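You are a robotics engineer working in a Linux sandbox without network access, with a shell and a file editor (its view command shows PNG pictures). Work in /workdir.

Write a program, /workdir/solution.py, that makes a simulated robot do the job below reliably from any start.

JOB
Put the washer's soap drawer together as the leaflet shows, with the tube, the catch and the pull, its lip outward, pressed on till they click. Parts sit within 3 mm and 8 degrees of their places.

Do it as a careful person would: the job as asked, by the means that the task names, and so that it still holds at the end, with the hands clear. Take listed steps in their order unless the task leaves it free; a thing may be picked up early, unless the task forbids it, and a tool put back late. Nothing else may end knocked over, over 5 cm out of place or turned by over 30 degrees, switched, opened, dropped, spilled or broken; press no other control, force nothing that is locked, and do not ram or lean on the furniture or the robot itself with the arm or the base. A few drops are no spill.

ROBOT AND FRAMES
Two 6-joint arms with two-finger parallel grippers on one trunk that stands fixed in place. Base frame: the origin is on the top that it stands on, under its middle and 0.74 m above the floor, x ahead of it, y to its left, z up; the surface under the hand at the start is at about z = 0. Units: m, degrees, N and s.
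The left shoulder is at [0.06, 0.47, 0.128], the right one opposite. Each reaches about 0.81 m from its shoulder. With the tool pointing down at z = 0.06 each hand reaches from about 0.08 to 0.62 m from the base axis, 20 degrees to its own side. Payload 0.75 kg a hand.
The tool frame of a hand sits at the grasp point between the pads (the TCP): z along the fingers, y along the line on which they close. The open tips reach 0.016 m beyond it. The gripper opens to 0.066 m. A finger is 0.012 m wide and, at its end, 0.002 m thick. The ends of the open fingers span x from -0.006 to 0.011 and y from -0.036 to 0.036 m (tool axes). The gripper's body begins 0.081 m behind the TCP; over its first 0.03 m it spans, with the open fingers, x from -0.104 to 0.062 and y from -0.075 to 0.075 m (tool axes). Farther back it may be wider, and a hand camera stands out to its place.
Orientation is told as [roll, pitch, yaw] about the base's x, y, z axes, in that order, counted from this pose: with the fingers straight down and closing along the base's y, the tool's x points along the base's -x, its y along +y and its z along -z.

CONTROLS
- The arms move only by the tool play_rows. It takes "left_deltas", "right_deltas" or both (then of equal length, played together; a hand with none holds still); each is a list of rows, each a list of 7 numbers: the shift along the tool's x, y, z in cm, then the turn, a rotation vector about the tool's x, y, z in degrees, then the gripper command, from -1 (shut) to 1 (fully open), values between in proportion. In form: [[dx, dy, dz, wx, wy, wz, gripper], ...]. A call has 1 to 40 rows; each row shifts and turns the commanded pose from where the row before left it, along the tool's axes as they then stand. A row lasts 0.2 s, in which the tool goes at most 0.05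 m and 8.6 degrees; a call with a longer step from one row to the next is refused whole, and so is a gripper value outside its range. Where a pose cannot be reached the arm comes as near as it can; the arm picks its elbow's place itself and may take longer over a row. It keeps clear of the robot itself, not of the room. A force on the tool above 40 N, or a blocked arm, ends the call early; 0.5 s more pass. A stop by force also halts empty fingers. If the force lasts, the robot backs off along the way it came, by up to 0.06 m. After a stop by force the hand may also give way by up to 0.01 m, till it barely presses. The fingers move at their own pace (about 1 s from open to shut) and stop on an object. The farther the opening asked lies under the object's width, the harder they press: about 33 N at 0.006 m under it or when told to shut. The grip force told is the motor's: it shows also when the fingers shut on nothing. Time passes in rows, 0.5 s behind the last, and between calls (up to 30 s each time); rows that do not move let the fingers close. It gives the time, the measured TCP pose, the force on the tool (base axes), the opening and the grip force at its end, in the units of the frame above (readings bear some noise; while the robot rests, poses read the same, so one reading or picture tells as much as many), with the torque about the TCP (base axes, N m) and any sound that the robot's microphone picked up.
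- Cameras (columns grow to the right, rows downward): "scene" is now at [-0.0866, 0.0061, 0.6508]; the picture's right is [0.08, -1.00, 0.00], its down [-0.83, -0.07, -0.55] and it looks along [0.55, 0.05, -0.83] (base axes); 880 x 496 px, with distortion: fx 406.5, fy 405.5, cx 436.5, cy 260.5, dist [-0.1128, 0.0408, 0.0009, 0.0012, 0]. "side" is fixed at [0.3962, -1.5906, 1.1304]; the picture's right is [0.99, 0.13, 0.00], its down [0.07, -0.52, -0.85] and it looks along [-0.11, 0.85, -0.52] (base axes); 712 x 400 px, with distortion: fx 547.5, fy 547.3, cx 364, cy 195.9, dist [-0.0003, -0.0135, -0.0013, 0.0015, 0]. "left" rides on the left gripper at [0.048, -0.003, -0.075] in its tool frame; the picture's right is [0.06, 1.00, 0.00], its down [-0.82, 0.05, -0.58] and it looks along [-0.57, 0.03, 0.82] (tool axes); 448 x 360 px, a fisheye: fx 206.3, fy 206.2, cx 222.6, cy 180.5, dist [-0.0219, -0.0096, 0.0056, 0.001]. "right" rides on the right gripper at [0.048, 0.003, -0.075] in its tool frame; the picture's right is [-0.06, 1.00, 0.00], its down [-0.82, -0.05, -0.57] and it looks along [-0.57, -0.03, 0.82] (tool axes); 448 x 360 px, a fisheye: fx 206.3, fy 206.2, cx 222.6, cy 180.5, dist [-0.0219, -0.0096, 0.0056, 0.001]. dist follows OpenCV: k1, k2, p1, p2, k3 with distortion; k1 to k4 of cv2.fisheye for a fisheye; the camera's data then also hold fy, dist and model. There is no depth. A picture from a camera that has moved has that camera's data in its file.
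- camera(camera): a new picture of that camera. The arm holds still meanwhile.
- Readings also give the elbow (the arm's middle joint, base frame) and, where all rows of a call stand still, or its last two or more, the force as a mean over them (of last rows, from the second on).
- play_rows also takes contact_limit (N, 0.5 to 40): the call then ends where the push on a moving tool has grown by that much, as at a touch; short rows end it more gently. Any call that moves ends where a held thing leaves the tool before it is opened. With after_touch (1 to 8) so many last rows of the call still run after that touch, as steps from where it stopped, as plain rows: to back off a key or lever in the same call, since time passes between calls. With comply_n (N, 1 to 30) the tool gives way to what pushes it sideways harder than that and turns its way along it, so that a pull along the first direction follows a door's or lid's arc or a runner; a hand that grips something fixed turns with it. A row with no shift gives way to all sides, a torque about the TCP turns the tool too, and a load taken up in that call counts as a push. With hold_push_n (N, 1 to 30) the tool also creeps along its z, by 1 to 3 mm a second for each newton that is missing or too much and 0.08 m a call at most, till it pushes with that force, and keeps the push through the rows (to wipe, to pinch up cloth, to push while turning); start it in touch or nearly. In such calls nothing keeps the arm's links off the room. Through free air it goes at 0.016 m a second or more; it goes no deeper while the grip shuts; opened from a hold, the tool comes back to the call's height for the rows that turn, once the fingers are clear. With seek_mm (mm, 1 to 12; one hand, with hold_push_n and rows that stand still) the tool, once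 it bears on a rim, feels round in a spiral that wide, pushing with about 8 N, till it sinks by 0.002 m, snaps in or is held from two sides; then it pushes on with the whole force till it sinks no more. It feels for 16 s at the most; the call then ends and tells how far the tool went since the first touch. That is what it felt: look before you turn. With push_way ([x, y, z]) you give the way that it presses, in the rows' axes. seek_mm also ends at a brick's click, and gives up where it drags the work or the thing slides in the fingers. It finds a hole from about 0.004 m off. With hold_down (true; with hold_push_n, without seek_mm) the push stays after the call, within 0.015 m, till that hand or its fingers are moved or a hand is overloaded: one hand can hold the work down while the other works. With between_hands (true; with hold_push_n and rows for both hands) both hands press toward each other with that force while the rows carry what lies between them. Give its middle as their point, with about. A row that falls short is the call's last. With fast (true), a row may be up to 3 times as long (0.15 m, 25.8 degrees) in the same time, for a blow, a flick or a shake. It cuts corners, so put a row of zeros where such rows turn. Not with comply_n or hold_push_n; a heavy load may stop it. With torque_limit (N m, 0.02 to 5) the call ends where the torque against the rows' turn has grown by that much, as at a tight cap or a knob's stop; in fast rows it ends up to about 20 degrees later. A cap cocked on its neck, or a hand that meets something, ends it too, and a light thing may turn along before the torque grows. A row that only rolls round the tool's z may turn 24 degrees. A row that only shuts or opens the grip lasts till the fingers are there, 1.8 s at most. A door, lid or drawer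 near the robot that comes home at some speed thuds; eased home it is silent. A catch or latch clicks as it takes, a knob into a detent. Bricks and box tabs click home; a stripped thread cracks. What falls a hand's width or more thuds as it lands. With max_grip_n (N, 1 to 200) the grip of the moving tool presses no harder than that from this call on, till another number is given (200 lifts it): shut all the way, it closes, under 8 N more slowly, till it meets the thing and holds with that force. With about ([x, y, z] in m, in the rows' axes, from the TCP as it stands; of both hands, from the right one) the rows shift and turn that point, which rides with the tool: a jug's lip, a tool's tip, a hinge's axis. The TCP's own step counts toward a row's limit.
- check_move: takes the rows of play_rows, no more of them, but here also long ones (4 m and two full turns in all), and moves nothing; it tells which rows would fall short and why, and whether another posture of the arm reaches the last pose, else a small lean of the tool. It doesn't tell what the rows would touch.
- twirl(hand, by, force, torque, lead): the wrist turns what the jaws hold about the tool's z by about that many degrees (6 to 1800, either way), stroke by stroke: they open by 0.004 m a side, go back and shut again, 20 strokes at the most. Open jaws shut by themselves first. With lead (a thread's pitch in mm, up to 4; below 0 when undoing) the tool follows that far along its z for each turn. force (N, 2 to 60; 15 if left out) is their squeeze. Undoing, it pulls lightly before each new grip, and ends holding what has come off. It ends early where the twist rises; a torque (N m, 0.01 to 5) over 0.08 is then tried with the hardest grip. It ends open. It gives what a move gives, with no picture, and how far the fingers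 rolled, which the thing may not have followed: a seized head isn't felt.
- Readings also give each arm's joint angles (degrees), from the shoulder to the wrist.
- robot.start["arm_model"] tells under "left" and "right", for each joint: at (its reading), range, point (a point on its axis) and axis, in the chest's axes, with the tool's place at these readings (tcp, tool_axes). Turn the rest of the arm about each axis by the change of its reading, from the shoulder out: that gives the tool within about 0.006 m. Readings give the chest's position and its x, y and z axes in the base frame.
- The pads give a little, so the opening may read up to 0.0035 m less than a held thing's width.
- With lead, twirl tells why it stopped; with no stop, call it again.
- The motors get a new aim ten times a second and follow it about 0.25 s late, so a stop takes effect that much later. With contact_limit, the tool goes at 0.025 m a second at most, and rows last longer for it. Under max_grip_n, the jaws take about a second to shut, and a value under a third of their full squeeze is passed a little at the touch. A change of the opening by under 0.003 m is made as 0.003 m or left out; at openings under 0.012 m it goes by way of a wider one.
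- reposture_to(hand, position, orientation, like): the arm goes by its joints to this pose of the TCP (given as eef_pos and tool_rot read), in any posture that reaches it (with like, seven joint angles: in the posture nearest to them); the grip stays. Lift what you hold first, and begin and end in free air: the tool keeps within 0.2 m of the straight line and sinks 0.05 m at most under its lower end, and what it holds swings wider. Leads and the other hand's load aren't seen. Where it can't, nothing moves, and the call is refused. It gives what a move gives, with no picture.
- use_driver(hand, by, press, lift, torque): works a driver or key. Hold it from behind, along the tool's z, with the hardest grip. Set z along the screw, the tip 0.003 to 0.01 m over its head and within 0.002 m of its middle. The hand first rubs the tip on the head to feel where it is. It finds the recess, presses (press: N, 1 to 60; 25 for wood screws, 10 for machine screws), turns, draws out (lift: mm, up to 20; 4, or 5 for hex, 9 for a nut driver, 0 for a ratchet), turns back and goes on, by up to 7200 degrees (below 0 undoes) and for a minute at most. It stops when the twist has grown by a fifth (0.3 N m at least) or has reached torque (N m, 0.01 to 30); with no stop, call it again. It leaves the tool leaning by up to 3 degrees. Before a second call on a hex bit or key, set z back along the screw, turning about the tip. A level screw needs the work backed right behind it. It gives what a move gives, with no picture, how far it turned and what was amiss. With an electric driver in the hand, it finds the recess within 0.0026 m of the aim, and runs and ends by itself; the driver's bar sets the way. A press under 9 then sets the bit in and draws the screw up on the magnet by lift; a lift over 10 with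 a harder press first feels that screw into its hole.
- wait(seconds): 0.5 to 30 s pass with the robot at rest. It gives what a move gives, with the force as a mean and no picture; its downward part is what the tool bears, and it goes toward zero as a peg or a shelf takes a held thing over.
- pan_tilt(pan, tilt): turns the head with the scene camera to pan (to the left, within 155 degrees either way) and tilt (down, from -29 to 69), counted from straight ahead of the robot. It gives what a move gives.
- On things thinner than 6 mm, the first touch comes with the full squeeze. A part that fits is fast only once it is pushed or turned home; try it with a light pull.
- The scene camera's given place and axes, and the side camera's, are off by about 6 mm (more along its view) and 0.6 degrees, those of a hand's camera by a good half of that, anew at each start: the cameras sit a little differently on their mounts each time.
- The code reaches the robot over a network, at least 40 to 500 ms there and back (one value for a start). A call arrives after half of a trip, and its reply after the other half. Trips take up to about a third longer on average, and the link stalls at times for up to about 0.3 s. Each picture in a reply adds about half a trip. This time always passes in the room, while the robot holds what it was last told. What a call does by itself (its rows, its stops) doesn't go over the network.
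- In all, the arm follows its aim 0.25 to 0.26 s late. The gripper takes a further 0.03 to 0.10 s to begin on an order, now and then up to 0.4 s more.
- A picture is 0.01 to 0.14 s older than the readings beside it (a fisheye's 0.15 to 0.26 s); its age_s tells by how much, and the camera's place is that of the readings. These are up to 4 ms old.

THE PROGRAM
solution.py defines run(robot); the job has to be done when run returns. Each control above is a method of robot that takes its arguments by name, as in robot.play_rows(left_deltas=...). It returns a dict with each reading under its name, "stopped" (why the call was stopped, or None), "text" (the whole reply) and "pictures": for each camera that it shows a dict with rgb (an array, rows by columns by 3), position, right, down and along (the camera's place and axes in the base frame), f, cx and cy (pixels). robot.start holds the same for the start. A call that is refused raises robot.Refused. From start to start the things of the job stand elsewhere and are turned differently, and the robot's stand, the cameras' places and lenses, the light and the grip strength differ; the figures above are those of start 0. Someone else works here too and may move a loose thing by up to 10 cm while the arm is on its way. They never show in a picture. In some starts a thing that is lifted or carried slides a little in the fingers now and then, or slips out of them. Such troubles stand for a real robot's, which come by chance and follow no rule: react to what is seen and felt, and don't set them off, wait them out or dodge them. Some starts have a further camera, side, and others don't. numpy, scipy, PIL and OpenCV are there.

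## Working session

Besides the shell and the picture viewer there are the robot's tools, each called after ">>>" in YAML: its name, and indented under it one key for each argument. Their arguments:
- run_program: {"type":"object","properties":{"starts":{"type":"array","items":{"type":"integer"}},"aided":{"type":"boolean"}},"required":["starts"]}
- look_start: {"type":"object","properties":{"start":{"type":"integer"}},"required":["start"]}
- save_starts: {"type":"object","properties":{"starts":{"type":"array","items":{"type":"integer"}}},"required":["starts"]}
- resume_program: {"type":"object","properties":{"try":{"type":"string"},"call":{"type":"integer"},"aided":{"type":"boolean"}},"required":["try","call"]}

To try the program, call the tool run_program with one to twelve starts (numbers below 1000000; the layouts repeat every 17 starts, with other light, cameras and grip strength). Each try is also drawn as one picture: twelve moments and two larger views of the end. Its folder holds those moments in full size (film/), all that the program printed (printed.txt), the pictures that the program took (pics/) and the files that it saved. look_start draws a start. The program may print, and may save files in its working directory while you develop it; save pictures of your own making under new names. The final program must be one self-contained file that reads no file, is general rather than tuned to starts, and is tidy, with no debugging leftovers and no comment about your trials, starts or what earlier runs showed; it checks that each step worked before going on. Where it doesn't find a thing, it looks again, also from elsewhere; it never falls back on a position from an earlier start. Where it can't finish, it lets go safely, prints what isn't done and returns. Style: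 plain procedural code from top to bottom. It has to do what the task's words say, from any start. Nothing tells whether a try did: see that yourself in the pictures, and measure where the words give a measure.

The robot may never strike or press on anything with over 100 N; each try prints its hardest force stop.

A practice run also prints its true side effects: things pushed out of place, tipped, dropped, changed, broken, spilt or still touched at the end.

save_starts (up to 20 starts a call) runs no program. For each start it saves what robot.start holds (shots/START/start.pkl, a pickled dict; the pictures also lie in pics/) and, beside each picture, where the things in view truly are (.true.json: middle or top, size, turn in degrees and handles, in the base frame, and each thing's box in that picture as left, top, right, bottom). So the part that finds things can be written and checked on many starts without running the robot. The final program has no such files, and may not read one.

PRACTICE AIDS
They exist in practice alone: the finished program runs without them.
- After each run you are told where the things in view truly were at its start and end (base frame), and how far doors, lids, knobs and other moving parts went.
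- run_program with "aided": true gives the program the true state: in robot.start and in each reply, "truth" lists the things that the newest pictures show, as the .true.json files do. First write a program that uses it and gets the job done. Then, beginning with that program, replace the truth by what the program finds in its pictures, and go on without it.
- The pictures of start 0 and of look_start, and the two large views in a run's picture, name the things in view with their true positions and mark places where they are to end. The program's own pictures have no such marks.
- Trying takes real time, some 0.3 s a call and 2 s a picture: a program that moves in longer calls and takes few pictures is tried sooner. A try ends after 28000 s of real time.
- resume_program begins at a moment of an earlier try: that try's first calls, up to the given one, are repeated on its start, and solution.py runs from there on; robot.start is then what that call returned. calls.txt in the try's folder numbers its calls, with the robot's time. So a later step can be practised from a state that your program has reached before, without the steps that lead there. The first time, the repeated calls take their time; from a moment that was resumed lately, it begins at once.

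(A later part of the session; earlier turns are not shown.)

```bash
cd /workdir && sed -n 1,520p solution.py
```

```text
"""Assembles the washer's soap drawer in the order of its leaflet.

The head camera finds the parts, the hand cameras measure them by fitting their shapes to the
pictures, and every part is looked at again once it is in its place.
Lengths are in metres, except in the shape tables (millimetres). Poses are 4 x 4 matrices.
"""
from types import SimpleNamespace

import cv2
import numpy as np
from scipy.optimize import least_squares
from scipy.spatial import ConvexHull
from scipy.spatial.transform import Rotation

MM = 0.001
DEG = np.pi / 180
HANDS = ('left', 'right')
UP = np.array([0.0, 0.0, 1.0])


# ---------------------------------------------------------------- poses

def shift(x=0.0, y=0.0, z=0.0):
    pose = np.eye(4)
    pose[:3, 3] = x, y, z
    return pose


def twist(change):
    """The pose with this shift (first three numbers) and rotation vector (last three)."""
    pose = shift(*change[:3])
    pose[:3, :3] = cv2.Rodrigues(np.array(change[3:], float))[0]
    return pose


def untwist(pose):
    return np.r_[pose[:3, 3], Rotation.from_matrix(pose[:3, :3]).as_rotvec()]


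def turn(axis, degrees):
    change = np.zeros(6)
    change[3 + 'xyz'.index(axis)] = degrees * DEG
    return twist(change)


def inv(pose):
    back = np.eye(4)
    back[:3, :3] = pose[:3, :3].T
    back[:3, 3] = -pose[:3, :3].T @ pose[:3, 3]
    return back


def apply(pose, points):
    return np.asarray(points) @ pose[:3, :3].T + pose[:3, 3]


def place_of(pose):
    return shift(*pose[:3, 3])


def rotation_of(pose):
    return inv(place_of(pose)) @ pose


def spun(pose, degrees):
    """The pose turned about the vertical through its own origin."""
    return place_of(pose) @ turn('z', degrees) @ rotation_of(pose)


def bearing(vector):
    return np.arctan2(vector[1], vector[0]) / DEG


def heading(pose):
    return bearing(pose[:, 0])


def between(start, end, share):
    spin = untwist(inv(start) @ end)[3:] * share
    return shift(*((end - start)[:3, 3] * share)) @ start @ twist([0, 0, 0, *spin])


def gap(a, b):
    """Distance and angle (degrees) between two poses."""
    change = untwist(inv(a) @ b)
    return np.linalg.norm(change[:3]), np.linalg.norm(change[3:]) / DEG


def unit(vectors):
    return vectors / (np.linalg.norm(vectors, axis=-1, keepdims=True) + 1e-12)


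# ---------------------------------------------------------------- shapes

def box(x0, x1, y0, y1, z0, z1):
    return np.array([[x, y, z] for x in (x0, x1) for y in (y0, y1) for z in (z0, z1)]) * MM


def slab(half_x, half_y, z0, z1):
    return box(-half_x, half_x, -half_y, half_y, z0, z1)


def post(x, y, radius, z0, z1, sides=24):
    angles = np.arange(sides) * 2 * np.pi / sides
    return np.array([[x + radius * np.cos(a), y + radius * np.sin(a), z] for z in (z0, z1) for a in angles]) * MM


def walls(half_x, half_y, height):
    x, y = half_x - 3, half_y - 3
    return [box(-half_x, -x, -half_y, half_y, 0, height), box(x, half_x, -half_y, half_y, 0, height),
            box(-x, x, -half_y, -y, 0, height), box(-x, x, y, half_y, 0, height), slab(x, y, 0, 3)]


def mirrored(solids, axis):
    flip = np.where(np.arange(3) == 'xyz'.index(axis), -1, 1)
    return solids + [solid * flip for solid in solids]


def distance_to(shape, points):
    """How far each point is outside the shape; a lower bound near corners, negative inside."""
    return np.min([(points @ faces[:, :3].T + faces[:, 3]).max(1) for faces in shape.faces], 0)


def make_shape(solids, step=1.5):
    """A union of convex solids, with points along its edges and the two faces that meet at each."""
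    shape = SimpleNamespace(solids=solids, faces=[], wires=[], step=step * MM)
    rows = []
    for corners in solids:
        hull = ConvexHull(corners)
        faces = hull.equations
        shape.faces.append(faces[np.unique(faces.round(5) + 0.0, axis=0, return_index=True)[1]])
        wire = [corners]
        for i, neighbours in enumerate(hull.neighbors):
            for k, j in enumerate(neighbours):
                if j > i and faces[i, :3] @ faces[j, :3] < 0.9995:
                    a, b = corners[np.delete(hull.simplices[i], k)]
                    count = max(1, round(np.linalg.norm(b - a) / shape.step))
                    points = a + np.outer((np.arange(count) + 0.5) / count, b - a)
                    wire.append(points)
                    rows += [[p, (b - a) / count, faces[i, :3], faces[j, :3]] for p in points]
        shape.wires.append(np.vstack(wire))
    point, along, one, other = np.array(rows).transpose(1, 0, 2)
    cosine = (one * other).sum(1, keepdims=True)
    off_one, off_other = unit(other - cosine * one), unit(one - cosine * other)
    probes = (one - off_one, other - off_other, one + other, 2 * off_one - one / 5, 2 * off_other - other / 5)
    real = np.all([distance_to(shape, point + 0.2 * MM * probe) > 0 for probe in probes], 0)
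    shape.point, shape.along = point[real], along[real]
    shape.normal = np.stack([one, other], 1)[real]
    shape.inward = -np.stack([off_one, off_other], 1)[real]
    shape.corners = np.vstack(solids)
    shape.middle = (shape.corners.min(0) + shape.corners.max(0)) / 2
    return shape


def blocks_sight(shape, eye, points, depth=1.0):
    """Whether the shape cuts the rays from the eye through the points, up to depth times their length."""
    blocked = np.zeros(len(points), bool)
    for faces in shape.faces:
        slope = (points - eye) @ faces[:, :3].T
        share = -(faces[:, :3] @ eye + faces[:, 3]) / np.where(np.abs(slope) < 1e-12, 1e-12, slope)
        enter = np.where(slope < 0, share, 0).max(1).clip(0)
        blocked |= enter < np.where(slope >= 0, share, depth).min(1).clip(None, depth)
    return blocked


# The body's y points to its rear; the front's and the pull's y point away from their show side.
BODY = (walls(78.1, 80, 44)
        + mirrored([box(22.7, 25.7, -77, 77, 0, 44), box(48.3, 52.1, -84.5, -80, 0, 40),
                    box(42.2, 58.2, -87, -84.5, 0, 40)], 'x')
        + [box(-22.7, 22.7, -13.6, -11.6, 0, 42), box(25.7, 75.1, 25.6, 27.6, 0, 27),
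           box(-13, 13, 80, 96.3, 0, 34), box(-4.4, 4.4, 85.5, 91.5, 34, 44)])
DIVIDER = [slab(23.5, 1.7, 0, 42), slab(14.9, 5.7, 42, 55.5)]
SHAPES = dict(
    body=make_shape(BODY, 3),
    tube=make_shape([post(0, 0, 7.5, 0, 39.7)]),
    cap=make_shape([post(0, 0, 12.4, 0, 43.6, 32)]),
    cover=make_shape([slab(21.5, 30.5, 0, 4.2), slab(5.7, 16.7, 4.2, 23)]),
    gate=make_shape(DIVIDER),
    divider=make_shape(DIVIDER),
    cup=make_shape(walls(23.5, 23.5, 53.7), 2),
    catch=make_shape([slab(12.9, 7.3, 0, 19.7)]),
    front=make_shape([slab(84.4, 6.9, 0, 56)] + mirrored([post(24.2, 0, 2.5, 56, 63, 12)], 'x'), 3),
    pull=make_shape([box(-42, 42, -6.7, 6.7, 0, 8), box(-42, 42, -12.6, 6.7, 8, 13.5)], 2),
    holder=make_shape([slab(32, 45, 0, 5)] + mirrored([box(-32, 32, 19, 24.5, 5, 22),
                                                       box(-32, 32, 29.5, 35, 5, 22)], 'y'), 3),
    leaflet=make_shape([np.vstack([box(-210, 210, 0, 6, 0, 1), box(-210, 210, 134, 190, 264, 265),
                                   box(-210, 210, 189, 190, 0, 1)])], 10),
)
COLOURS = dict(body='plain', tube='plain', cap='blue', cover='blue', gate='teal', divider='plain', cup='yellow',
               catch='red', front='plain', pull='black', holder='wood', leaflet='any')

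# One finger in the tool's frame, shut; its tip is at z = 16 and its middle at x = FINGER_X.
FINGER_X = 3.0
FINGER = [np.array([[FINGER_X + side * x, y, z] for side in (-1, 1) for x, y, z in
                    ((4.83, 0.18, 16), (4.83, 2.0, 16), (28.8, 6.76, -53), (19.2, 31.1, -53))]) * MM,
          box(14, 31, 7, 33, -62, -46), box(-30, 22, 3, 45, -85, -53)]
FINGERS = {side: make_shape([solid * [1, side, 1] for solid in FINGER], 3) for side in (-1, 1)}
PALM = make_shape([box(-30, 30, -75, 75, -112, -81), box(-104, -30, -25, 25, -140, -81),
                   box(30, 64, -16, 16, -112, -66), box(-45, 45, -35, 35, -230, -112)], 10)
HAND_CORNERS = np.vstack([PALM.corners, FINGERS[-1].corners - [0, 0.02, 0], FINGERS[1].corners + [0, 0.02, 0]])
# The head's post and the feet of the arms.
STAND = make_shape([post(0, 0, 50, 0, 110, 12),
                    np.vstack([post(0, 0, 30, 110, 111, 12), post(-90, 0, 30, 449, 450, 12)])]
                   + mirrored([post(60, 470, 117, 0, 37, 12), post(60, 470, 77, 37, 182, 12),
                               box(-107, 60, 408, 532, 0, 82)], 'y'), 15)


# ---------------------------------------------------------------- pictures

# Log red/green and log blue/green ratios, counted from those of a colourless thing.
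MAT_TINT = np.array([-0.20, -0.20])
TINTS = dict(blue=(-0.65, 0.6), teal=(-1.15, -0.07), yellow=(0.22, -1.27), red=(1.4, -0.1), wood=(0.36, -0.36))


def picture_pose(picture):
    pose = shift(*picture['position'])
    pose[:3, :3] = Rotation.from_matrix(np.c_[picture['right'], picture['down'], picture['along']]).as_matrix()
    return pose


def make_view(picture, pose):
    """A picture with its camera's pose, its colours measured against the mat, and a mask of usable pixels."""
    rgb = picture['rgb'].astype(np.float32)
    logs = np.log(cv2.GaussianBlur(rgb, (0, 0), 0.9) + 10)
    tint = logs[..., [0, 2]] - logs[..., 1:2]
    greenish = ((tint < -0.09) & (tint > -0.5)).all(2)
    mat = np.median(tint[greenish], 0) if greenish.sum() > 1500 else np.array([-0.19, -0.29])
    rows, columns = np.indices(rgb.shape[:2])
    free = np.zeros(rgb.shape[:2], np.uint8)
    free[4:-4, 4:-4] = 1
    if picture['model'] == 'fisheye':
        free[np.hypot(columns - picture['cx'], rows - picture['cy']) > 212] = 0
    return SimpleNamespace(lens=picture, pose=pose, free=free, rgb=cv2.GaussianBlur(rgb, (0, 0), 0.6),
                           tint=(tint - mat + MAT_TINT).astype(np.float32), maps={})


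def colour_map(view, colour):
    """How surely each pixel has this colour, from 0 to 1; 'any' is whatever isn't mat."""
    if colour not in view.maps:
        if colour == 'any':
            sure = np.linalg.norm(view.tint - MAT_TINT, axis=2) / 0.14 - 0.5
        elif colour == 'plain':
            sure = 1.5 - np.linalg.norm(view.tint, axis=2) / 0.14
        elif colour == 'black':
            mat, light = 1.001 - colour_map(view, 'any'), view.rgb.mean(2)
            shade = light * cv2.blur(mat, (61, 61)) / cv2.blur(mat * light, (61, 61)).clip(1e-3)
            sure = np.maximum(colour_map(view, 'plain'), 3 - 5 * shade)
        else:
            a, b = unit(np.array(TINTS[colour]))
            sure = (view.tint @ [a, b] - 1.6 * np.abs(view.tint @ [-b, a])) / (0.3 * np.hypot(*TINTS[colour]))
        view.maps[colour] = sure.clip(0, 1).astype(np.float32)
    return view.maps[colour]


def own_colour(view, name):
    """The colour map of a thing; the body counts together with the parts in it."""
    return colour_map(view, 'any' if name == 'body' and job.fitted else COLOURS[name])


def project(view, points):
    x, y, z = np.moveaxis(apply(inv(view.pose), points), -1, 0)
    lens, k = view.lens, view.lens['dist']
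    if lens['model'] == 'fisheye':
        radius = np.hypot(x, y) + 1e-12
        angle = np.arctan2(radius, z)
        gain = angle * np.polyval([k[3], k[2], k[1], k[0], 1], angle ** 2) / radius
        u, v = x * gain, y * gain
    else:
        x, y = x / z.clip(MM), y / z.clip(MM)
        square = x * x + y * y
        gain = np.polyval([k[4], k[1], k[0], 1], square)
        u = x * gain + 2 * k[2] * x * y + k[3] * (square + 2 * x * x)
        v = y * gain + 2 * k[3] * x * y + k[2] * (square + 2 * y * y)
    return np.stack([lens['f'] * u + lens['cx'], lens['fy'] * v + lens['cy']], -1)


def sample(image, pixels, smooth=cv2.INTER_LINEAR):
    flat = pixels.reshape(-1, 2).astype(np.float32)
    table = np.resize(flat, (len(flat) // 1000 + 1, 1000, 2))
    values = cv2.remap(image, table, None, smooth).reshape(table.size // 2, -1)
    return values[:len(flat)].reshape(pixels.shape[:-1] + image.shape[2:])


def silhouette(view, shape, pose, margin=0):
    mask = np.zeros_like(view.free)
    for wire in shape.wires:
        pixels = project(view, apply(pose, wire)).clip(-3000, 3000).round().astype(np.int32)
        cv2.fillConvexPoly(mask, cv2.convexHull(pixels), 1)
    return cv2.dilate(mask, cv2.getStructuringElement(cv2.MORPH_ELLIPSE, (2 * margin + 1,) * 2))


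def without(view, things, margin=3):
    """The same view with these (shape, pose) pairs masked out."""
    free = view.free.copy()
    for shape, pose in things:
        free[silhouette(view, shape, pose, margin) > 0] = 0
    return SimpleNamespace(**{**vars(view), 'free': free})


def seen_edges(view, shape, pose, kind, screens=()):
    """Visible edge points with their picture normals, which point off the face that shows.

    kind is 'outline' (against the background), 'rim' (of high top faces) or 'all'.
    """
    eye = (inv(pose) @ view.pose)[:3, 3]
    slant = (unit(eye - shape.point)[:, None] * shape.normal).sum(2)
    facing = slant > 0
    contour = facing[:, 0] != facing[:, 1]
    crease = (slant > 0.1).all(1) & ((shape.normal[:, 0] * shape.normal[:, 1]).sum(1) < 0.8)
    face = np.where(contour, facing[:, 1], shape.normal[:, 1, 2] > shape.normal[:, 0, 2]).astype(int)
    index = np.arange(len(face))
    keep = contour if kind == 'outline' else contour | crease
    if kind == 'rim':
        keep = keep & (shape.normal[index, face, 2] > 0.9) & (shape.point[:, 2] > 39 * MM)
    index = index[keep]
    inward = shape.inward[index, face[index]]
    if kind == 'outline':
        hidden = blocks_sight(shape, eye, shape.point[index] + 0.7 * MM * unit(shape.normal[index].sum(1)), 9.0)
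    else:
        hidden = blocks_sight(shape, eye, shape.point[index] + 0.2 * MM * shape.normal[index].sum(1))
    points = apply(pose, shape.point[index])
    for screen, screen_pose in screens:
        hidden |= blocks_sight(screen, (inv(screen_pose) @ view.pose)[:3, 3], apply(inv(screen_pose), points), 0.99)
    index, inward, points = index[~hidden], inward[~hidden], points[~hidden]
    pixels = project(view, points)
    along = project(view, points + shape.along[index] @ pose[:3, :3].T) - pixels
    normal = unit(along[:, ::-1] * [-1, 1])
    normal *= -np.sign(((project(view, points + 0.1 * MM * inward @ pose[:3, :3].T) - pixels) * normal).sum(1))[:, None]
    return SimpleNamespace(point=points, pixel=pixels, normal=normal, length=np.linalg.norm(along, axis=1),
                           contour=contour[index], free=sample(view.free, pixels, cv2.INTER_NEAREST) > 0)


def edge_offsets(image, edges, reach, sign=0):
    """Offset and strength of the best edge within reach pixels; sign 1 wants a brighter inside, -1 a darker."""
    steps = np.arange(-reach - 1, reach + 1.01, 0.5)
    line = edges.pixel[:, None] + steps[:, None] * edges.normal[:, None]
    aside = (edges.normal[:, ::-1] * [-1.2, 1.2])[:, None]
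    profile = np.atleast_3d(sum(sample(image, line + k * aside, cv2.INTER_CUBIC) for k in (-1, 0, 1)) / 3)
    drop = profile[:, :-2] - profile[:, 2:]
    slope = np.where(sign * drop.sum(2) < 0, 0, np.linalg.norm(drop, axis=2))
    before, here, after, steps = slope[:, :-2], slope[:, 1:-1], slope[:, 2:], steps[2:-2]
    peaks = np.where((here >= before) & (here > after), here * np.exp(-(steps / reach) ** 2), 0)
    best = np.arange(len(peaks)), peaks.argmax(1)
    bend = np.minimum(before[best] - 2 * here[best] + after[best], -1e-6)
    offset = steps[best[1]] + (0.25 * (before[best] - after[best]) / bend).clip(-0.5, 0.5)
    return offset, np.where(peaks[best] > 0, here[best], 0)


def pixel_rates(view, points):
    """Pixels per metre of each point's motion along the three axes."""
    pixels = project(view, points)
    return np.stack([project(view, points + 1e-5 * axis) - pixels for axis in np.eye(3)], 1) * 1e5


def solve_change(rates, offsets, weights, reach, doubt, so_far):
    """A robust least-squares step, held back by the doubt about each of its six numbers."""
    change, prior = np.zeros(6), 1 / np.square(doubt)
    for _ in range(5):
        trust = weights / (1 + ((offsets - rates @ change) / max(reach / 3, 0.5)) ** 2) ** 2
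        weighted = rates.T * trust
        change = np.linalg.solve(weighted @ rates + np.diag(prior), weighted @ offsets - prior * so_far)
    return change


def evidence(view, name):
    """Which edges of a thing to go by, in what image, and whether their inside has to be the brighter."""
    return ('rim', view.rgb[..., [0, 2]].mean(2), 1) if name == 'body' else ('all', view.rgb, 0)


def fit_shape(views, name, pose, doubt, reaches, anchor=None, screens=(), coarse=0):
    """Moves the shape onto its edges in the views; the first `coarse` rounds go by its colour alone.

    doubt is in mm and degrees along the anchor's axes. Returns the pose and the share of edges found.
    """
    shape = SHAPES[name]
    anchor = shift(*apply(pose, shape.middle)) if anchor is None else anchor
    doubt = np.array(doubt) * np.repeat([MM, DEG], 3)
    total, start, found = np.zeros(6), pose, 0.0
    for number, reach in enumerate(reaches):
        rows = []
        for view in views:
            by_colour = 'outline', own_colour(view, name) * 60, 1
            kind, image, sign = by_colour if number < coarse else evidence(view, name)
            edges = seen_edges(view, shape, pose, kind, screens)
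            if edges.free.sum() < 8:
                continue
            offset, strength = edge_offsets(image, edges, reach, sign)
            rate = (pixel_rates(view, edges.point) * edges.normal[:, None]).sum(2) @ anchor[:3, :3]
            length = edges.length * edges.free * np.where(edges.contour | (kind == 'rim'), 1, 0.4)
            rows.append(np.c_[rate, np.cross(apply(inv(anchor), edges.point), rate), offset, strength, length])
        if not rows:
            return pose, 0.0
        rows = np.vstack(rows)
        rates, (offset, strength, length) = rows[:, :6], rows[:, 6:].T
        change = solve_change(rates, offset, 0.6 * length * (strength / 14).clip(0, 1) ** 2, reach, doubt, total)
        total += change
        pose = anchor @ twist(total) @ inv(anchor) @ start
        found = np.average((np.abs(offset - rates @ change) < 1.2) & (strength > 4), weights=length + 1e-9)
    return pose, found


def moved_edges(view, edges, moves, count):
    """About `count` of the edge points under each shift, with their normals and their shares of the whole."""
    some = slice(None, None, max(1, len(edges.point) // count))
    pixels = edges.pixel[some] + np.einsum('ma,nak->mnk', moves, pixel_rates(view, edges.point[some]))
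    weight = edges.length[some] * sample(view.free, pixels, cv2.INTER_NEAREST)
    return pixels, edges.normal[some], weight / (0.7 * weight.sum(1, keepdims=True) + 0.3 * edges.length[some].sum())


def outline_match(view, name, pose, moves, screens=()):
    """For each shift of the pose, how well the outline parts the thing's colour from its surroundings."""
    edges = seen_edges(view, SHAPES[name], pose, 'outline', screens)
    if len(edges.point) < 6:
        return np.zeros(len(moves))
    pixels, normal, share = moved_edges(view, edges, moves, 60)
    step = normal * np.clip(np.sqrt(edges.length.sum()) / 6, 1.5, 4)
    own = own_colour(view, name)
    contrast = (sample(own, pixels - step) - 0.75 * sample(own, pixels + step)
                - 0.25 * sample(colour_map(view, 'any'), pixels + step))
    return (contrast * share).sum(1)


def edge_match(view, name, pose, moves, screens=()):
    """For each shift of the pose, how much of the thing's edges lies on steps in the picture."""
    kind, image, sign = evidence(view, name)
    edges = seen_edges(view, SHAPES[name], pose, kind, screens)
    if len(edges.point) < 6:
        return np.zeros(len(moves))
    pixels, normal, share = moved_edges(view, edges, moves, 160)
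    drop = sample(image, pixels - 1.3 * normal) - sample(image, pixels + 1.3 * normal)
    return (np.tanh((drop if sign else np.linalg.norm(drop, axis=2)) / 35) * share).sum(1)


def grid(span, step):
    """Level shifts of up to span either way."""
    ticks = np.arange(-round(span / step), round(span / step) + 1) * step
    return np.array([[x, y, 0] for x in ticks for y in ticks])


def best_of(matches):
    """The (score, pose) pair with the highest score."""
    return max(matches, key=lambda match: match[0])


def search(view, name, poses, moves, screens=(), match=outline_match):
    """The best match among the poses under any of the shifts, as (score, pose)."""
    scores = [match(view, name, pose, moves, screens) for pose in poses]
    return best_of((score.max(), shift(*moves[score.argmax()]) @ pose) for score, pose in zip(scores, poses))


# ---------------------------------------------------------------- arms

# Joints: waist, shoulder, elbow, forearm roll, wrist pitch, wrist roll.
UPPER_ARM, FOREARM, WRIST = 0.3059, 0.3, 0.1997
LIMITS = np.array([[-170, -85, 14, -165, 12, -168], [170, 78, 158, 165, 120, 168]]) * DEG
FRICTION = np.array([0.2, 0.52, 0.45, 0.15, 0.1, 0.2]) * DEG
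STIFFNESS = np.array([43, 265, 227, 10.4, 37.5, 10.4])
MOST_SAG = 2.2 * DEG
FULL_OPENING = 0.066
ROW_UNITS = np.repeat([0.01, DEG], 3)
DOWN = turn('y', 180)
TOOL_AXES = np.array([[0, 0, 1, 0], [0, 1, 0, 0], [-1, 0, 0, 0], [0, 0, 0, 1.0]])

# robot: the controls; arms: what is known of each arm; places: where each thing is. Of the parts, seen: those looked
# at from near by; known: those of which it is clear which way round they are; strayed: dropped, and so in any
# posture; fitted: put into the body; clicked: heard to click; done: checked in their seats.
# missed: tool poses at which a grip failed; absent: (name, place) where a thing was looked for in vain.
job = SimpleNamespace()


class Setback(Exception):
    """A step didn't work, and has to be begun again from a new look."""


def tool_from_joints(arm, joints):
    waist, shoulder, elbow, roll, pitch, spin = joints / DEG
    return (shift(*arm.shoulder) @ turn('z', waist) @ turn('y', shoulder - 90) @ shift(UPPER_ARM) @ turn('y', elbow)
            @ shift(FOREARM) @ turn('x', roll) @ turn('y', pitch) @ turn('x', spin) @ shift(WRIST) @ TOOL_AXES)


def joints_from_tool(arm, pose):
    """The elbow-up joint angles for a pose; beyond its reach the arm is given as straight."""
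    x, y, z = pose[:3, 3] - WRIST * pose[:3, 2] - arm.shoulder
    cosine = (x * x + y * y + z * z - UPPER_ARM ** 2 - FOREARM ** 2) / (2 * UPPER_ARM * FOREARM)
    elbow = np.arccos(np.clip(cosine, -1, 1))
    waist = np.arctan2(y, x)
    shoulder = np.arctan2(np.hypot(x, y), z) - np.arctan2(FOREARM * np.sin(elbow), UPPER_ARM + FOREARM * np.cos(elbow))
    hand = (turn('z', waist / DEG) @ turn('y', (shoulder + elbow) / DEG - 90)).T @ rotation_of(pose) @ TOOL_AXES.T
    return np.array([waist, shoulder, elbow, np.arctan2(hand[1, 0], -hand[2, 0]),
                     np.arccos(hand[0, 0].clip(-1, 1)), np.arctan2(hand[0, 1], hand[0, 2])])


def true_tool(arm, joints=None):
    """Where the tool really is at these joint readings, by default the present ones."""
    return arm.base @ tool_from_joints(arm, (arm.joints if joints is None else joints) + arm.offsets) @ arm.flange


def joints_for(arm, pose):
    return joints_from_tool(arm, inv(arm.base) @ pose @ inv(arm.flange)) - arm.offsets


def joint_margin(arm, pose):
    """Degrees left to the nearest joint limit; negative where the pose is out of reach."""
    joints = joints_for(arm, pose)
    return min((joints - LIMITS[0]).min(), (LIMITS[1] - joints).min()) / DEG


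def take_readings(reply):
    for arm in job.arms.values():
        angles = Rotation.from_euler('xyz', reply[arm.name + '_tool_rot'], degrees=True).as_rotvec()
        arm.reading = twist([*reply[arm.name + '_eef_pos'], *angles]) @ DOWN
        arm.joints = joints_from_tool(arm, arm.reading)
        arm.width = reply[arm.name + '_gripper_width']
        arm.force = np.array(reply[arm.name + '_ft_force'])


def listen(arm, reply):
    """Notes a click, or a clip coming loose, for the clip that is nearest to this hand."""
    sounds = str(reply.get('heard'))
    if 'snap' in sounds or 'pop' in sounds:
```

```bash
cd /workdir && sed -n 520,1000p solution.py
```

```text
    if 'snap' in sounds or 'pop' in sounds:
        name = min(CLICKING, key=lambda clip: gap(seat_of(clip), true_tool(arm))[0])
        if sounds.rfind('snap') > sounds.rfind('pop'):
            job.clicked.add(name)
        else:
            job.clicked.discard(name)
            job.done.discard(name)


def wake_up(robot):
    vars(job).update(robot=robot, arms={}, places={}, seen=set(), known=set(), strayed=set(), fitted=[],
                     clicked=set(), done=set(), missed=[], absent=[])
    for name, side in zip(HANDS, (1, -1)):
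        job.arms[name] = SimpleNamespace(
            name=name, side=side, shoulder=np.array([0.06, 0.47 * side, 0.128]), grip=1.0, load=None, hold=None,
            gripped=0.0, calibrated=False, base=np.eye(4), flange=np.eye(4), offsets=np.zeros(6), sag=np.zeros(6))
    take_readings(robot.start)
    for arm in job.arms.values():
        arm.command = arm.reading
        arm.mount = inv(arm.reading) @ picture_pose(robot.start['pictures'][arm.name])


def has_lost_load(arm):
    return arm.load is not None and arm.width < arm.gripped / 2


def play(arm, commands):
    """Sends joint commands, a row for each, and keeps track of the commanded pose."""
    rows = []
    for joints in commands:
        start, end = arm.command, tool_from_joints(arm, joints)
        distance, angle = gap(start, end)
        count = int(max(distance / 0.047, angle / 8.2)) + 1
        for step in range(count):
            row = (untwist(inv(arm.command) @ between(start, end, (step + 1) / count)) / ROW_UNITS).round(2)
            rows.append([*row.tolist(), float(arm.grip)])
            arm.command = arm.command @ twist(row * ROW_UNITS)
    for first in range(0, len(rows), 40):
        reply = job.robot.play_rows(**{arm.name + '_deltas': rows[first:first + 40]})
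        take_readings(reply)
        listen(arm, reply)
        if reply['stopped']:
            arm.command = arm.reading
            raise Setback(reply['stopped'])
        if has_lost_load(arm):
            raise Setback(f'the {arm.load} has slipped out')


def commanded(arm):
    return joints_from_tool(arm, arm.command)


def follow(arm, path, rest=0):
    """Takes the joints along a path, leading each by its friction so that they all start together."""
    path = np.array(path)
    way = np.clip(np.diff(np.vstack([arm.joints, path]), axis=0) / (0.03 * DEG), -1, 1)
    commands = list(path + arm.sag + FRICTION * way)
    play(arm, commands + commands[-1:] * rest)


def eased(count):
    return (1 - np.cos(np.pi * np.arange(1, count + 1) / count)) / 4 + np.arange(1, count + 1) / (2 * count)


def straight(arm, pose, step=8 * MM, rest=0):
    start = true_tool(arm)
    distance, angle = gap(start, pose)
    count = int(max(distance / step, angle / 3)) + 1
    follow(arm, [joints_for(arm, between(start, pose, share)) for share in eased(count)], rest)


def joint_rates(arm, point):
    """How a point of the tool shifts with the joints, a column for each."""
    points = [apply(tool_from_joints(arm, arm.joints + change), point) for change in 1e-4 * np.eye(7, 6, -1)]
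    return (points[1:] - points[0]).T * 1e4


def wrist_rates(arm):
    """How the wrist shifts with waist, shoulder and elbow."""
    return joint_rates(arm, [0, 0, -WRIST])[:, :3]


def nudge(arm, move):
    """Shifts the commanded pose without turning it, which keeps the joints' friction as it is."""
    start = arm.command
    play(arm, [joints_from_tool(arm, shift(*move * share) @ start) for share in (0.5, 1)])


def miss_of(arm, pose, tip):
    return apply(pose, tip) - apply(true_tool(arm), tip)


def creep(arm, pose, tip, drop):
    """A small step down that steers the tool's point `tip` toward the pose without turning a joint back."""
    rates = wrist_rates(arm)
    turns = np.linalg.solve(rates, [*miss_of(arm, pose, tip)[:2] * 0.65, -drop])
    turns[0] -= 0.025 * DEG
    turns[1:] = turns[1:].clip(0) * drop / abs(rates[2, 1:] @ turns[1:].clip(0))
    nudge(arm, rates @ turns)


def learn_sag(arm, change):
    arm.sag = np.clip(arm.sag + change, -MOST_SAG, MOST_SAG)


def run_up(arm, pose, height):
    """Comes to this height over the pose with waist, shoulder and elbow all turning forward."""
    rates = wrist_rates(arm)
    above = shift(*-unit(rates.T).T @ [1.2 * MM, height / 2, height / 2]) @ pose
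    goal = joints_for(arm, above)
    swing = goal - joints_for(arm, shift(*-rates @ np.array([0.6, 0.7, 0.8]) * DEG) @ above)
    follow(arm, [goal - swing * share for share in (1.1, 1, 0.8, 0.6, 0.4, 0.2, 0)], 1)
    error = goal - arm.joints
    if arm.force[2] > 24 or gap(true_tool(arm), above)[0] > 0.02:
        raise Setback('the hand is held up on its way down')
    learn_sag(arm, error - 0.4 * error.clip(-0.4 * DEG, 0.4 * DEG))


def settle(arm, pose, tolerance, tries=4, tip=(0, 0, 0.016)):
    """Comes down on a pose from above, again and again till the tool's point `tip` is within tolerance."""
    for _ in range(tries):
        run_up(arm, pose, 9 * MM)
        free = arm.force[2]
        for _ in range(8):
            miss = miss_of(arm, pose, tip)
            if miss[2] > -1.2 * MM or np.hypot(*miss[:2]) > 2.5 * MM - 0.3 * miss[2] or arm.force[2] > free + 8:
                break
            creep(arm, pose, tip, np.clip(-miss[2] / 2, 1.5 * MM, 3 * MM))
        if np.hypot(*miss[:2]) < tolerance:
            break


def lower(arm, pose, tip, step):
    """Goes on down to the pose, unless the tool lags as if it bore on something; gives the height that is left."""
    left, lag, free = -miss_of(arm, pose, tip)[2], 0.0, arm.force[2]
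    while left > 0.5 * MM and lag < (3 if arm.force[2] > free + 9 else 5) * MM:
        drop = np.clip(left, 2 * MM, step)
        creep(arm, pose, tip, drop)
        before, left = left, -miss_of(arm, pose, tip)[2]
        lag = max(0.0, lag + drop - (before - left))
    return left


def press(arm, tip, most, enough):
    """Presses straight down, harder and harder, till enough() holds, the push is `most` newtons or the tool slides."""
    lead_per_newton = -joint_rates(arm, tip)[2] / STIFFNESS
    start, before = commanded(arm), true_tool(arm)
    for push in np.arange(2.5, most + 1, 2.5):
        if enough() or arm.force[2] > 34 or miss_of(arm, before, tip)[2] > 9 * MM:
            break
        play(arm, [start + push * lead_per_newton] * 2)
    play(arm, [commanded(arm) + share * (arm.joints + arm.sag - commanded(arm)) for share in (0.4, 0.8, 1, 1)])


def set_opening(arm, opening):
    arm.grip = np.clip(2 * opening / FULL_OPENING - 1, -1, 1)
    play(arm, [commanded(arm)])


def fingers_at(pose, opening):
    return [(FINGERS[side], pose @ shift(y=side * opening / 2)) for side in (-1, 1)]


def load_of(arm, pose):
    return [(SHAPES[arm.load], pose @ arm.hold)] if arm.load else []


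def obstacles(*but):
    return [(STAND, np.eye(4))] + [(SHAPES[name], pose) for name, pose in job.places.items() if name not in but]


def clearance(moving, fixed, enough=30 * MM):
    """The least distance between two lists of (shape, pose) pairs, up to `enough`."""
    least = enough
    for shape, pose in moving:
        corners = apply(pose, shape.corners)
        for other, other_pose in fixed:
            others = apply(other_pose, other.corners)
            if np.maximum(corners.min(0) - others.max(0), others.min(0) - corners.max(0)).max() < least:
                seen_from_other = inv(other_pose) @ pose
                least = min(least, distance_to(other, apply(seen_from_other, shape.point)).min(),
                            distance_to(shape, apply(inv(seen_from_other), other.point)).min())
    return least


def hand_at(pose, opening):
    return fingers_at(pose, opening) + [(PALM, pose)]


def lowest(things):
    return min(apply(pose, shape.corners)[:, 2].min() for shape, pose in things)


def room_for(arm, pose):
    """The room that the hand and its load have at a pose, with the fingers as wide as they are or are told to be."""
    moving = hand_at(pose, max(arm.width, (arm.grip + 1) / 2 * FULL_OPENING)) + load_of(arm, pose)
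    return min(lowest(moving), clearance(moving, obstacles(arm.load)))


def raised(arm, joints, height, radius):
    """Joints with the wrist at least this high and at most this far out, and the hand turned as before."""
    pose = tool_from_joints(arm, joints)
    out = pose[:3, 3] - WRIST * pose[:3, 2] - arm.shoulder
    rise = max(0.0, height - pose[2, 3])
    radius = min(radius, np.sqrt(max(0.585 ** 2 - (out[2] + rise) ** 2, 0.04)))
    pull_in = min(0.0, radius / np.hypot(*out[:2]) - 1)
    return np.clip(joints_from_tool(arm, shift(*(out[:2] * pull_in), rise) @ pose), *LIMITS)


def travel(arm, pose, rest=0):
    """Goes to a pose by the lowest way that keeps clear of everything."""
    goal = joints_for(arm, pose)
    wanted = min(20 * MM, room_for(arm, true_tool(arm)) - 2 * MM, room_for(arm, pose) - 2 * MM)
    best = None
    for height, radius in ((0, 1), (0.1, 1), (0.14, 1), (0.18, 1), (0.18, 0.42), (0.24, 0.33)):
        stops = [arm.joints, raised(arm, arm.joints, height, radius), raised(arm, goal, height, radius), goal]
        path = []
        for start, end in zip(stops, stops[1:]):
            distance, angle = gap(tool_from_joints(arm, start), tool_from_joints(arm, end))
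            count = int(np.ceil(max(distance / 0.028, angle / 6, np.abs(end - start).max() / (6 * DEG)) - 0.02))
            path += [start + (end - start) * share for share in eased(count)] if count else []
        path.append(goal)
        room = min(room_for(arm, true_tool(arm, joints)) for joints in path)
        if best is None or room > best[0] + MM:
            best = (room, path)
        if room >= wanted:
            break
    follow(arm, best[1], rest)
    learn_sag(arm, 0.5 * (goal - arm.joints))
    if np.abs(arm.sag).max() > MOST_SAG / 2:
        # So much is no sag: the robot's commanded pose has drifted from the one that is tracked here.
        arm.command, arm.sag = tool_from_joints(arm, commanded(arm) - arm.sag), np.zeros(6)


def park(arm):
    pose = shift(0.2, 0.44 * arm.side, 0.24) @ DOWN
    if gap(true_tool(arm), pose)[0] > 0.03:
        travel(arm, pose)


def make_way_for(arm):
    for other in job.arms.values():
        if other is not arm:
            park(other)


# ---------------------------------------------------------------- finding things

UPRIGHT, ON_SIDE, ON_END = np.eye(4), turn('x', 90), turn('y', 90)
RESTS = dict(body=[UPRIGHT], holder=[UPRIGHT], front=[UPRIGHT], cup=[UPRIGHT], cover=[UPRIGHT], cap=[UPRIGHT],
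             catch=[ON_SIDE, UPRIGHT], pull=[UPRIGHT], tube=[ON_SIDE, UPRIGHT])
ROUND, SQUARE, OBLONG, KEYED = range(0, 360, 30), (0, 90, 180, 270), (0, 180), (0,)
DIVIDERS = ('gate', 'divider')
HOLDER_SLOTS = dict(gate=shift(0, -27 * MM, 5 * MM), divider=shift(0, 27 * MM, 5 * MM))
ON_TABLE = (15, 15, 0.3, 0.1, 0.1, 15)


def resting(name, rotation):
    """The thing turned this way, lying on the table with its middle over the origin."""
    corners = apply(rotation, SHAPES[name].corners)
    return shift(*-apply(rotation, SHAPES[name].middle)[:2], -corners[:, 2].min()) @ rotation


def middle_of(name, pose=None):
    return apply(job.places[name] if pose is None else pose, SHAPES[name].middle)


def about_middle(name, pose, rotation):
    centre = shift(*middle_of(name, pose))
    return centre @ rotation @ inv(centre) @ pose


def rests_of(name):
    return [UPRIGHT, ON_SIDE, ON_END] if name in job.strayed else RESTS[name]


def looks_round(name, pose):
    return name in ('tube', 'cap') and abs(pose[2, 2]) > 0.9


def headings(name, rest):
    reach = np.linalg.norm(apply(resting(name, rest), SHAPES[name].corners)[:, :2], axis=1).max()
    if looks_round(name, rest):
        return [0]
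    return np.arange(0, 360 if name in ('holder', *DIVIDERS) else 180, np.clip(0.55 / reach, 6, 30))


def spread_out(points, spacing):
    """The points in their order, without those that are near an earlier one."""
    kept = []
    while len(points):
        kept.append(points[0])
        points = points[np.linalg.norm(points - points[0], axis=1) > spacing]
    return kept


def likely_spots(view, name, pose):
    """Places on the table where the picture has a patch of the thing's colour and about its size."""
    half = np.ptp(apply(pose, SHAPES[name].corners), axis=0) / 2
    x, y = np.meshgrid(np.arange(-0.1, 0.62, 2 * MM), np.arange(-0.6, 0.6, 2 * MM))
    points = np.dstack([x, y, np.full_like(x, half[2])])
    ahead = unit(points - view.pose[:3, 3]) @ view.pose[:3, 2] > 0.5
    patch = (sample(own_colour(view, name) * view.free, project(view, points)) > 0.5) & ahead
    patch = cv2.morphologyEx(patch.astype(np.uint8), cv2.MORPH_CLOSE, np.ones((3, 3), np.uint8))
    depth = cv2.distanceTransform(patch, cv2.DIST_L2, 5) * 2 * MM
    narrow = min(half[:2])
    ridge = ((depth >= cv2.dilate(depth, np.ones((9, 9), np.uint8)) - 0.5 * MM)
             & (depth > (0.25 if name == 'holder' else 0.6) * narrow)
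             & (depth < 1.3 * np.hypot(narrow, half[2]) + 3 * MM))
    points = points[ridge][np.argsort(-depth[ridge])]
    return [spot[:2] for spot in spread_out(points[distance_to(STAND, points) > 0], 20 * MM)]


def discredit(name, pose):
    """What is taken off a match's score at a place where the thing has been looked for in vain."""
    middle = middle_of(name, pose)
    return 0.22 * sum(other == name and np.linalg.norm(place - middle) < 0.03 for other, place in job.absent)


def in_holder(pose):
    """The dividers that still stand in the holder, with their poses if the holder has this one."""
    return {name: pose @ slot for name, slot in HOLDER_SLOTS.items() if name not in (*job.fitted, *job.strayed)}


def holder_match(view, name, pose, moves, screens=()):
    """Like outline_match, for the holder together with the dividers in it."""
    things = {name: pose, **in_holder(pose)}
    screens_of = {one: [*screens, *((SHAPES[other], things[other]) for other in things if other != one)]
                  for one in things}
    return np.mean([outline_match(view, one, things[one], moves, screens_of[one]) for one in things], 0)


def scan(view, name):
    """The best match for a thing anywhere on the table, as (score, pose)."""
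    matches, match = [], holder_match if name == 'holder' else outline_match
    moves = grid(*dict(holder=(0.04, 4 * MM), body=(0.04, 4 * MM), front=(0.02, 4 * MM)).get(name, (0.02, 2.5 * MM)))
    for rest in rests_of(name):
        pose = resting(name, rest)
        for spot in likely_spots(view, name, pose):
            poses = [shift(*spot) @ turn('z', angle) @ pose for angle in headings(name, rest)]
            score, found = search(view, name, poses, moves, match=match)
            matches.append((score - discredit(name, found), found))
    if not matches:
        return 0.0, None
    pose = best_of(matches)[1]
    if name == 'holder':
        pose = search(view, name, [spun(pose, angle) for angle in range(-8, 9, 2)], grid(5 * MM, MM), match=match)[1]
    else:
        pose = fit_shape([view], name, pose, ON_TABLE, (4, 3, 2), coarse=3)[0]
    return match(view, name, pose, np.zeros((1, 3)))[0] - discredit(name, pose), pose


def find_leaflet(view):
    poses = [shift(x, y) @ turn('z', angle) for x in (0.42, 0.5, 0.58) for y in (-0.16, -0.08, 0, 0.08, 0.16)
             for angle in range(-114, -65, 4)]
    return search(view, 'leaflet', poses, grid(0.04, 5 * MM))[1]


def best_body_fit(view, guesses, doubt, reaches):
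    """Fits the body from each (pose, coarse rounds) guess, and gives the fit with the most rim found."""
    fits = [fit_shape([view], 'body', pose, doubt, reaches, screens=with_body(pose, job.fitted), coarse=coarse)
            for pose, coarse in guesses]
    return max(fits, key=lambda fit: fit[1])


def with_body(pose, names):
    """The shapes and poses of these fitted parts, were the body at this pose."""
    return [(SHAPES[name], pose @ inv(job.places['body']) @ job.places[name]) for name in names]


def move_body(pose):
    for name, (_, moved) in zip(job.fitted, with_body(pose, job.fitted)):
        job.places[name] = moved
    job.places['body'] = pose


def hand_view(arm):
    reply = job.robot.camera(camera=arm.name)
    listen(arm, reply)
    picture, tool = reply['pictures'][arm.name], true_tool(arm)
    return without(make_view(picture, tool @ arm.mount), fingers_at(tool, arm.width), 2)


def refine_body(view, pose):
    """Fits the body's rim, which at the first sight also tells its front from its sides."""
    if 'body' not in job.places:
        return best_body_fit(view, [(spun(pose, angle), 2) for angle in SQUARE], ON_TABLE, (4, 3, 2, 2))[0]
    pose = min((spun(pose, angle) for angle in SQUARE), key=lambda turned: gap(turned, job.places['body'])[1])
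    return best_body_fit(view, [(pose, 2), (job.places['body'], 0)], ON_TABLE, (4, 3, 2, 2))[0]


def survey(view, wanted):
    """Finds the wanted things in a view of the table, big ones first, and gives the names of those it misses."""
    if 'leaflet' not in job.places:
        job.places['leaflet'] = find_leaflet(view)
    missing = list(wanted)
    for name in wanted:
        others = [other for other in job.places if other not in (*missing, *DIVIDERS)]
        if name == 'body':
            others = ['leaflet']
        elif COLOURS[name] in ('yellow', 'wood'):
            others.remove('leaflet')
        rest = without(view, [(SHAPES[other], job.places[other]) for other in others], 1)
        score, pose = scan(rest, name)
        if score < {'body': 0.5, 'holder': 0.22}.get(name, 0.35):
            continue
        missing.remove(name)
        if name == 'body':
            move_body(refine_body(rest, pose))
        else:
            job.places[name] = pose
        if name == 'holder':
            job.places.update(in_holder(pose))
    return missing


def views_of_table():
    """Views from the head, turned three ways, and then from the hands, held high over the table."""
    for pan in (0, 25, -25):
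        job.robot.pan_tilt(pan=pan, tilt=60)
        picture = job.robot.camera(camera='scene')['pictures']['scene']
        yield make_view(picture, picture_pose(picture))
    for arm in job.arms.values():
        for x, y in ((0.36, 0.3), (0.36, 0.08), (0.14, 0.16)):
            target = np.array([x, y * arm.side, 0])
            pose = best_look(arm, target, 0.27, bearing(target - arm.shoulder), 15, 45)
            if pose is not None:
                yield go_and_look(arm, pose)


def look_round():
    """Parks the arms and finds the loose things anew, looking from one place after another till all are seen.

    A strayed part is left out, until it has been looked for in vain where it was last.
    """
    for arm in job.arms.values():
        park(arm)
    job.seen.clear()
    job.known.clear()
    missing = [name for name in (*RESTS, *DIVIDERS) if name not in job.fitted
               and (discredit(name, job.places[name]) if name in job.strayed else name in RESTS)]
    for view in views_of_table():
        missing = survey(view, missing)
        if not missing:
            break


# ---------------------------------------------------------------- calibration

def finger_edges(view, opening):
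    """Points on the inner edges, tips and outer edges of both fingers, in the tool's frame."""
    points, along, inside = [], [], []
    for side in (-1, 1):
        corner = FINGER[0] * [1, side, 1] + [0, side * opening / 2, 0]
        for a, b, shares in ((0, 2, np.linspace(0.03, 0.8, 40)), (0, 4, np.linspace(0.15, 0.85, 8)),
                             (5, 7, np.linspace(0.03, 0.48, 25))):
            points.append(corner[a] + np.outer(shares, corner[b] - corner[a]))
            along.append(np.tile(unit(corner[b] - corner[a]), (len(shares), 1)))
            inside.append(np.tile([FINGER_X * MM, side * (opening / 2 + 4 * MM), 0], (len(shares), 1)))
    points, along, inside = np.vstack(points), np.vstack(along), np.vstack(inside)
    pixels = project(view, points)
    normal = unit((project(view, points + MM * along) - pixels)[:, ::-1] * [-1, 1])
    normal *= -np.sign(((project(view, inside) - pixels) * normal).sum(1))[:, None]
    return SimpleNamespace(point=points, pixel=pixels, normal=normal)


def calibrate_mount(arm):
    """Finds the camera's place on the hand from where it sees the fingers at two openings."""
    shots = []
    for opening in (0.024, FULL_OPENING):
        set_opening(arm, opening)
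        play(arm, [commanded(arm)])
        view = hand_view(arm)
        shots.append((view, view.rgb.max(2).clip(0, 110), arm.width))
    total, nominal = np.zeros(6), arm.mount
    anchor = place_of(nominal)
    for reach in (24, 18, 12, 8, 5, 3, 2, 2):
        rows = []
        for view, image, opening in shots:
            view.pose = arm.mount
            edges = finger_edges(view, opening)
```

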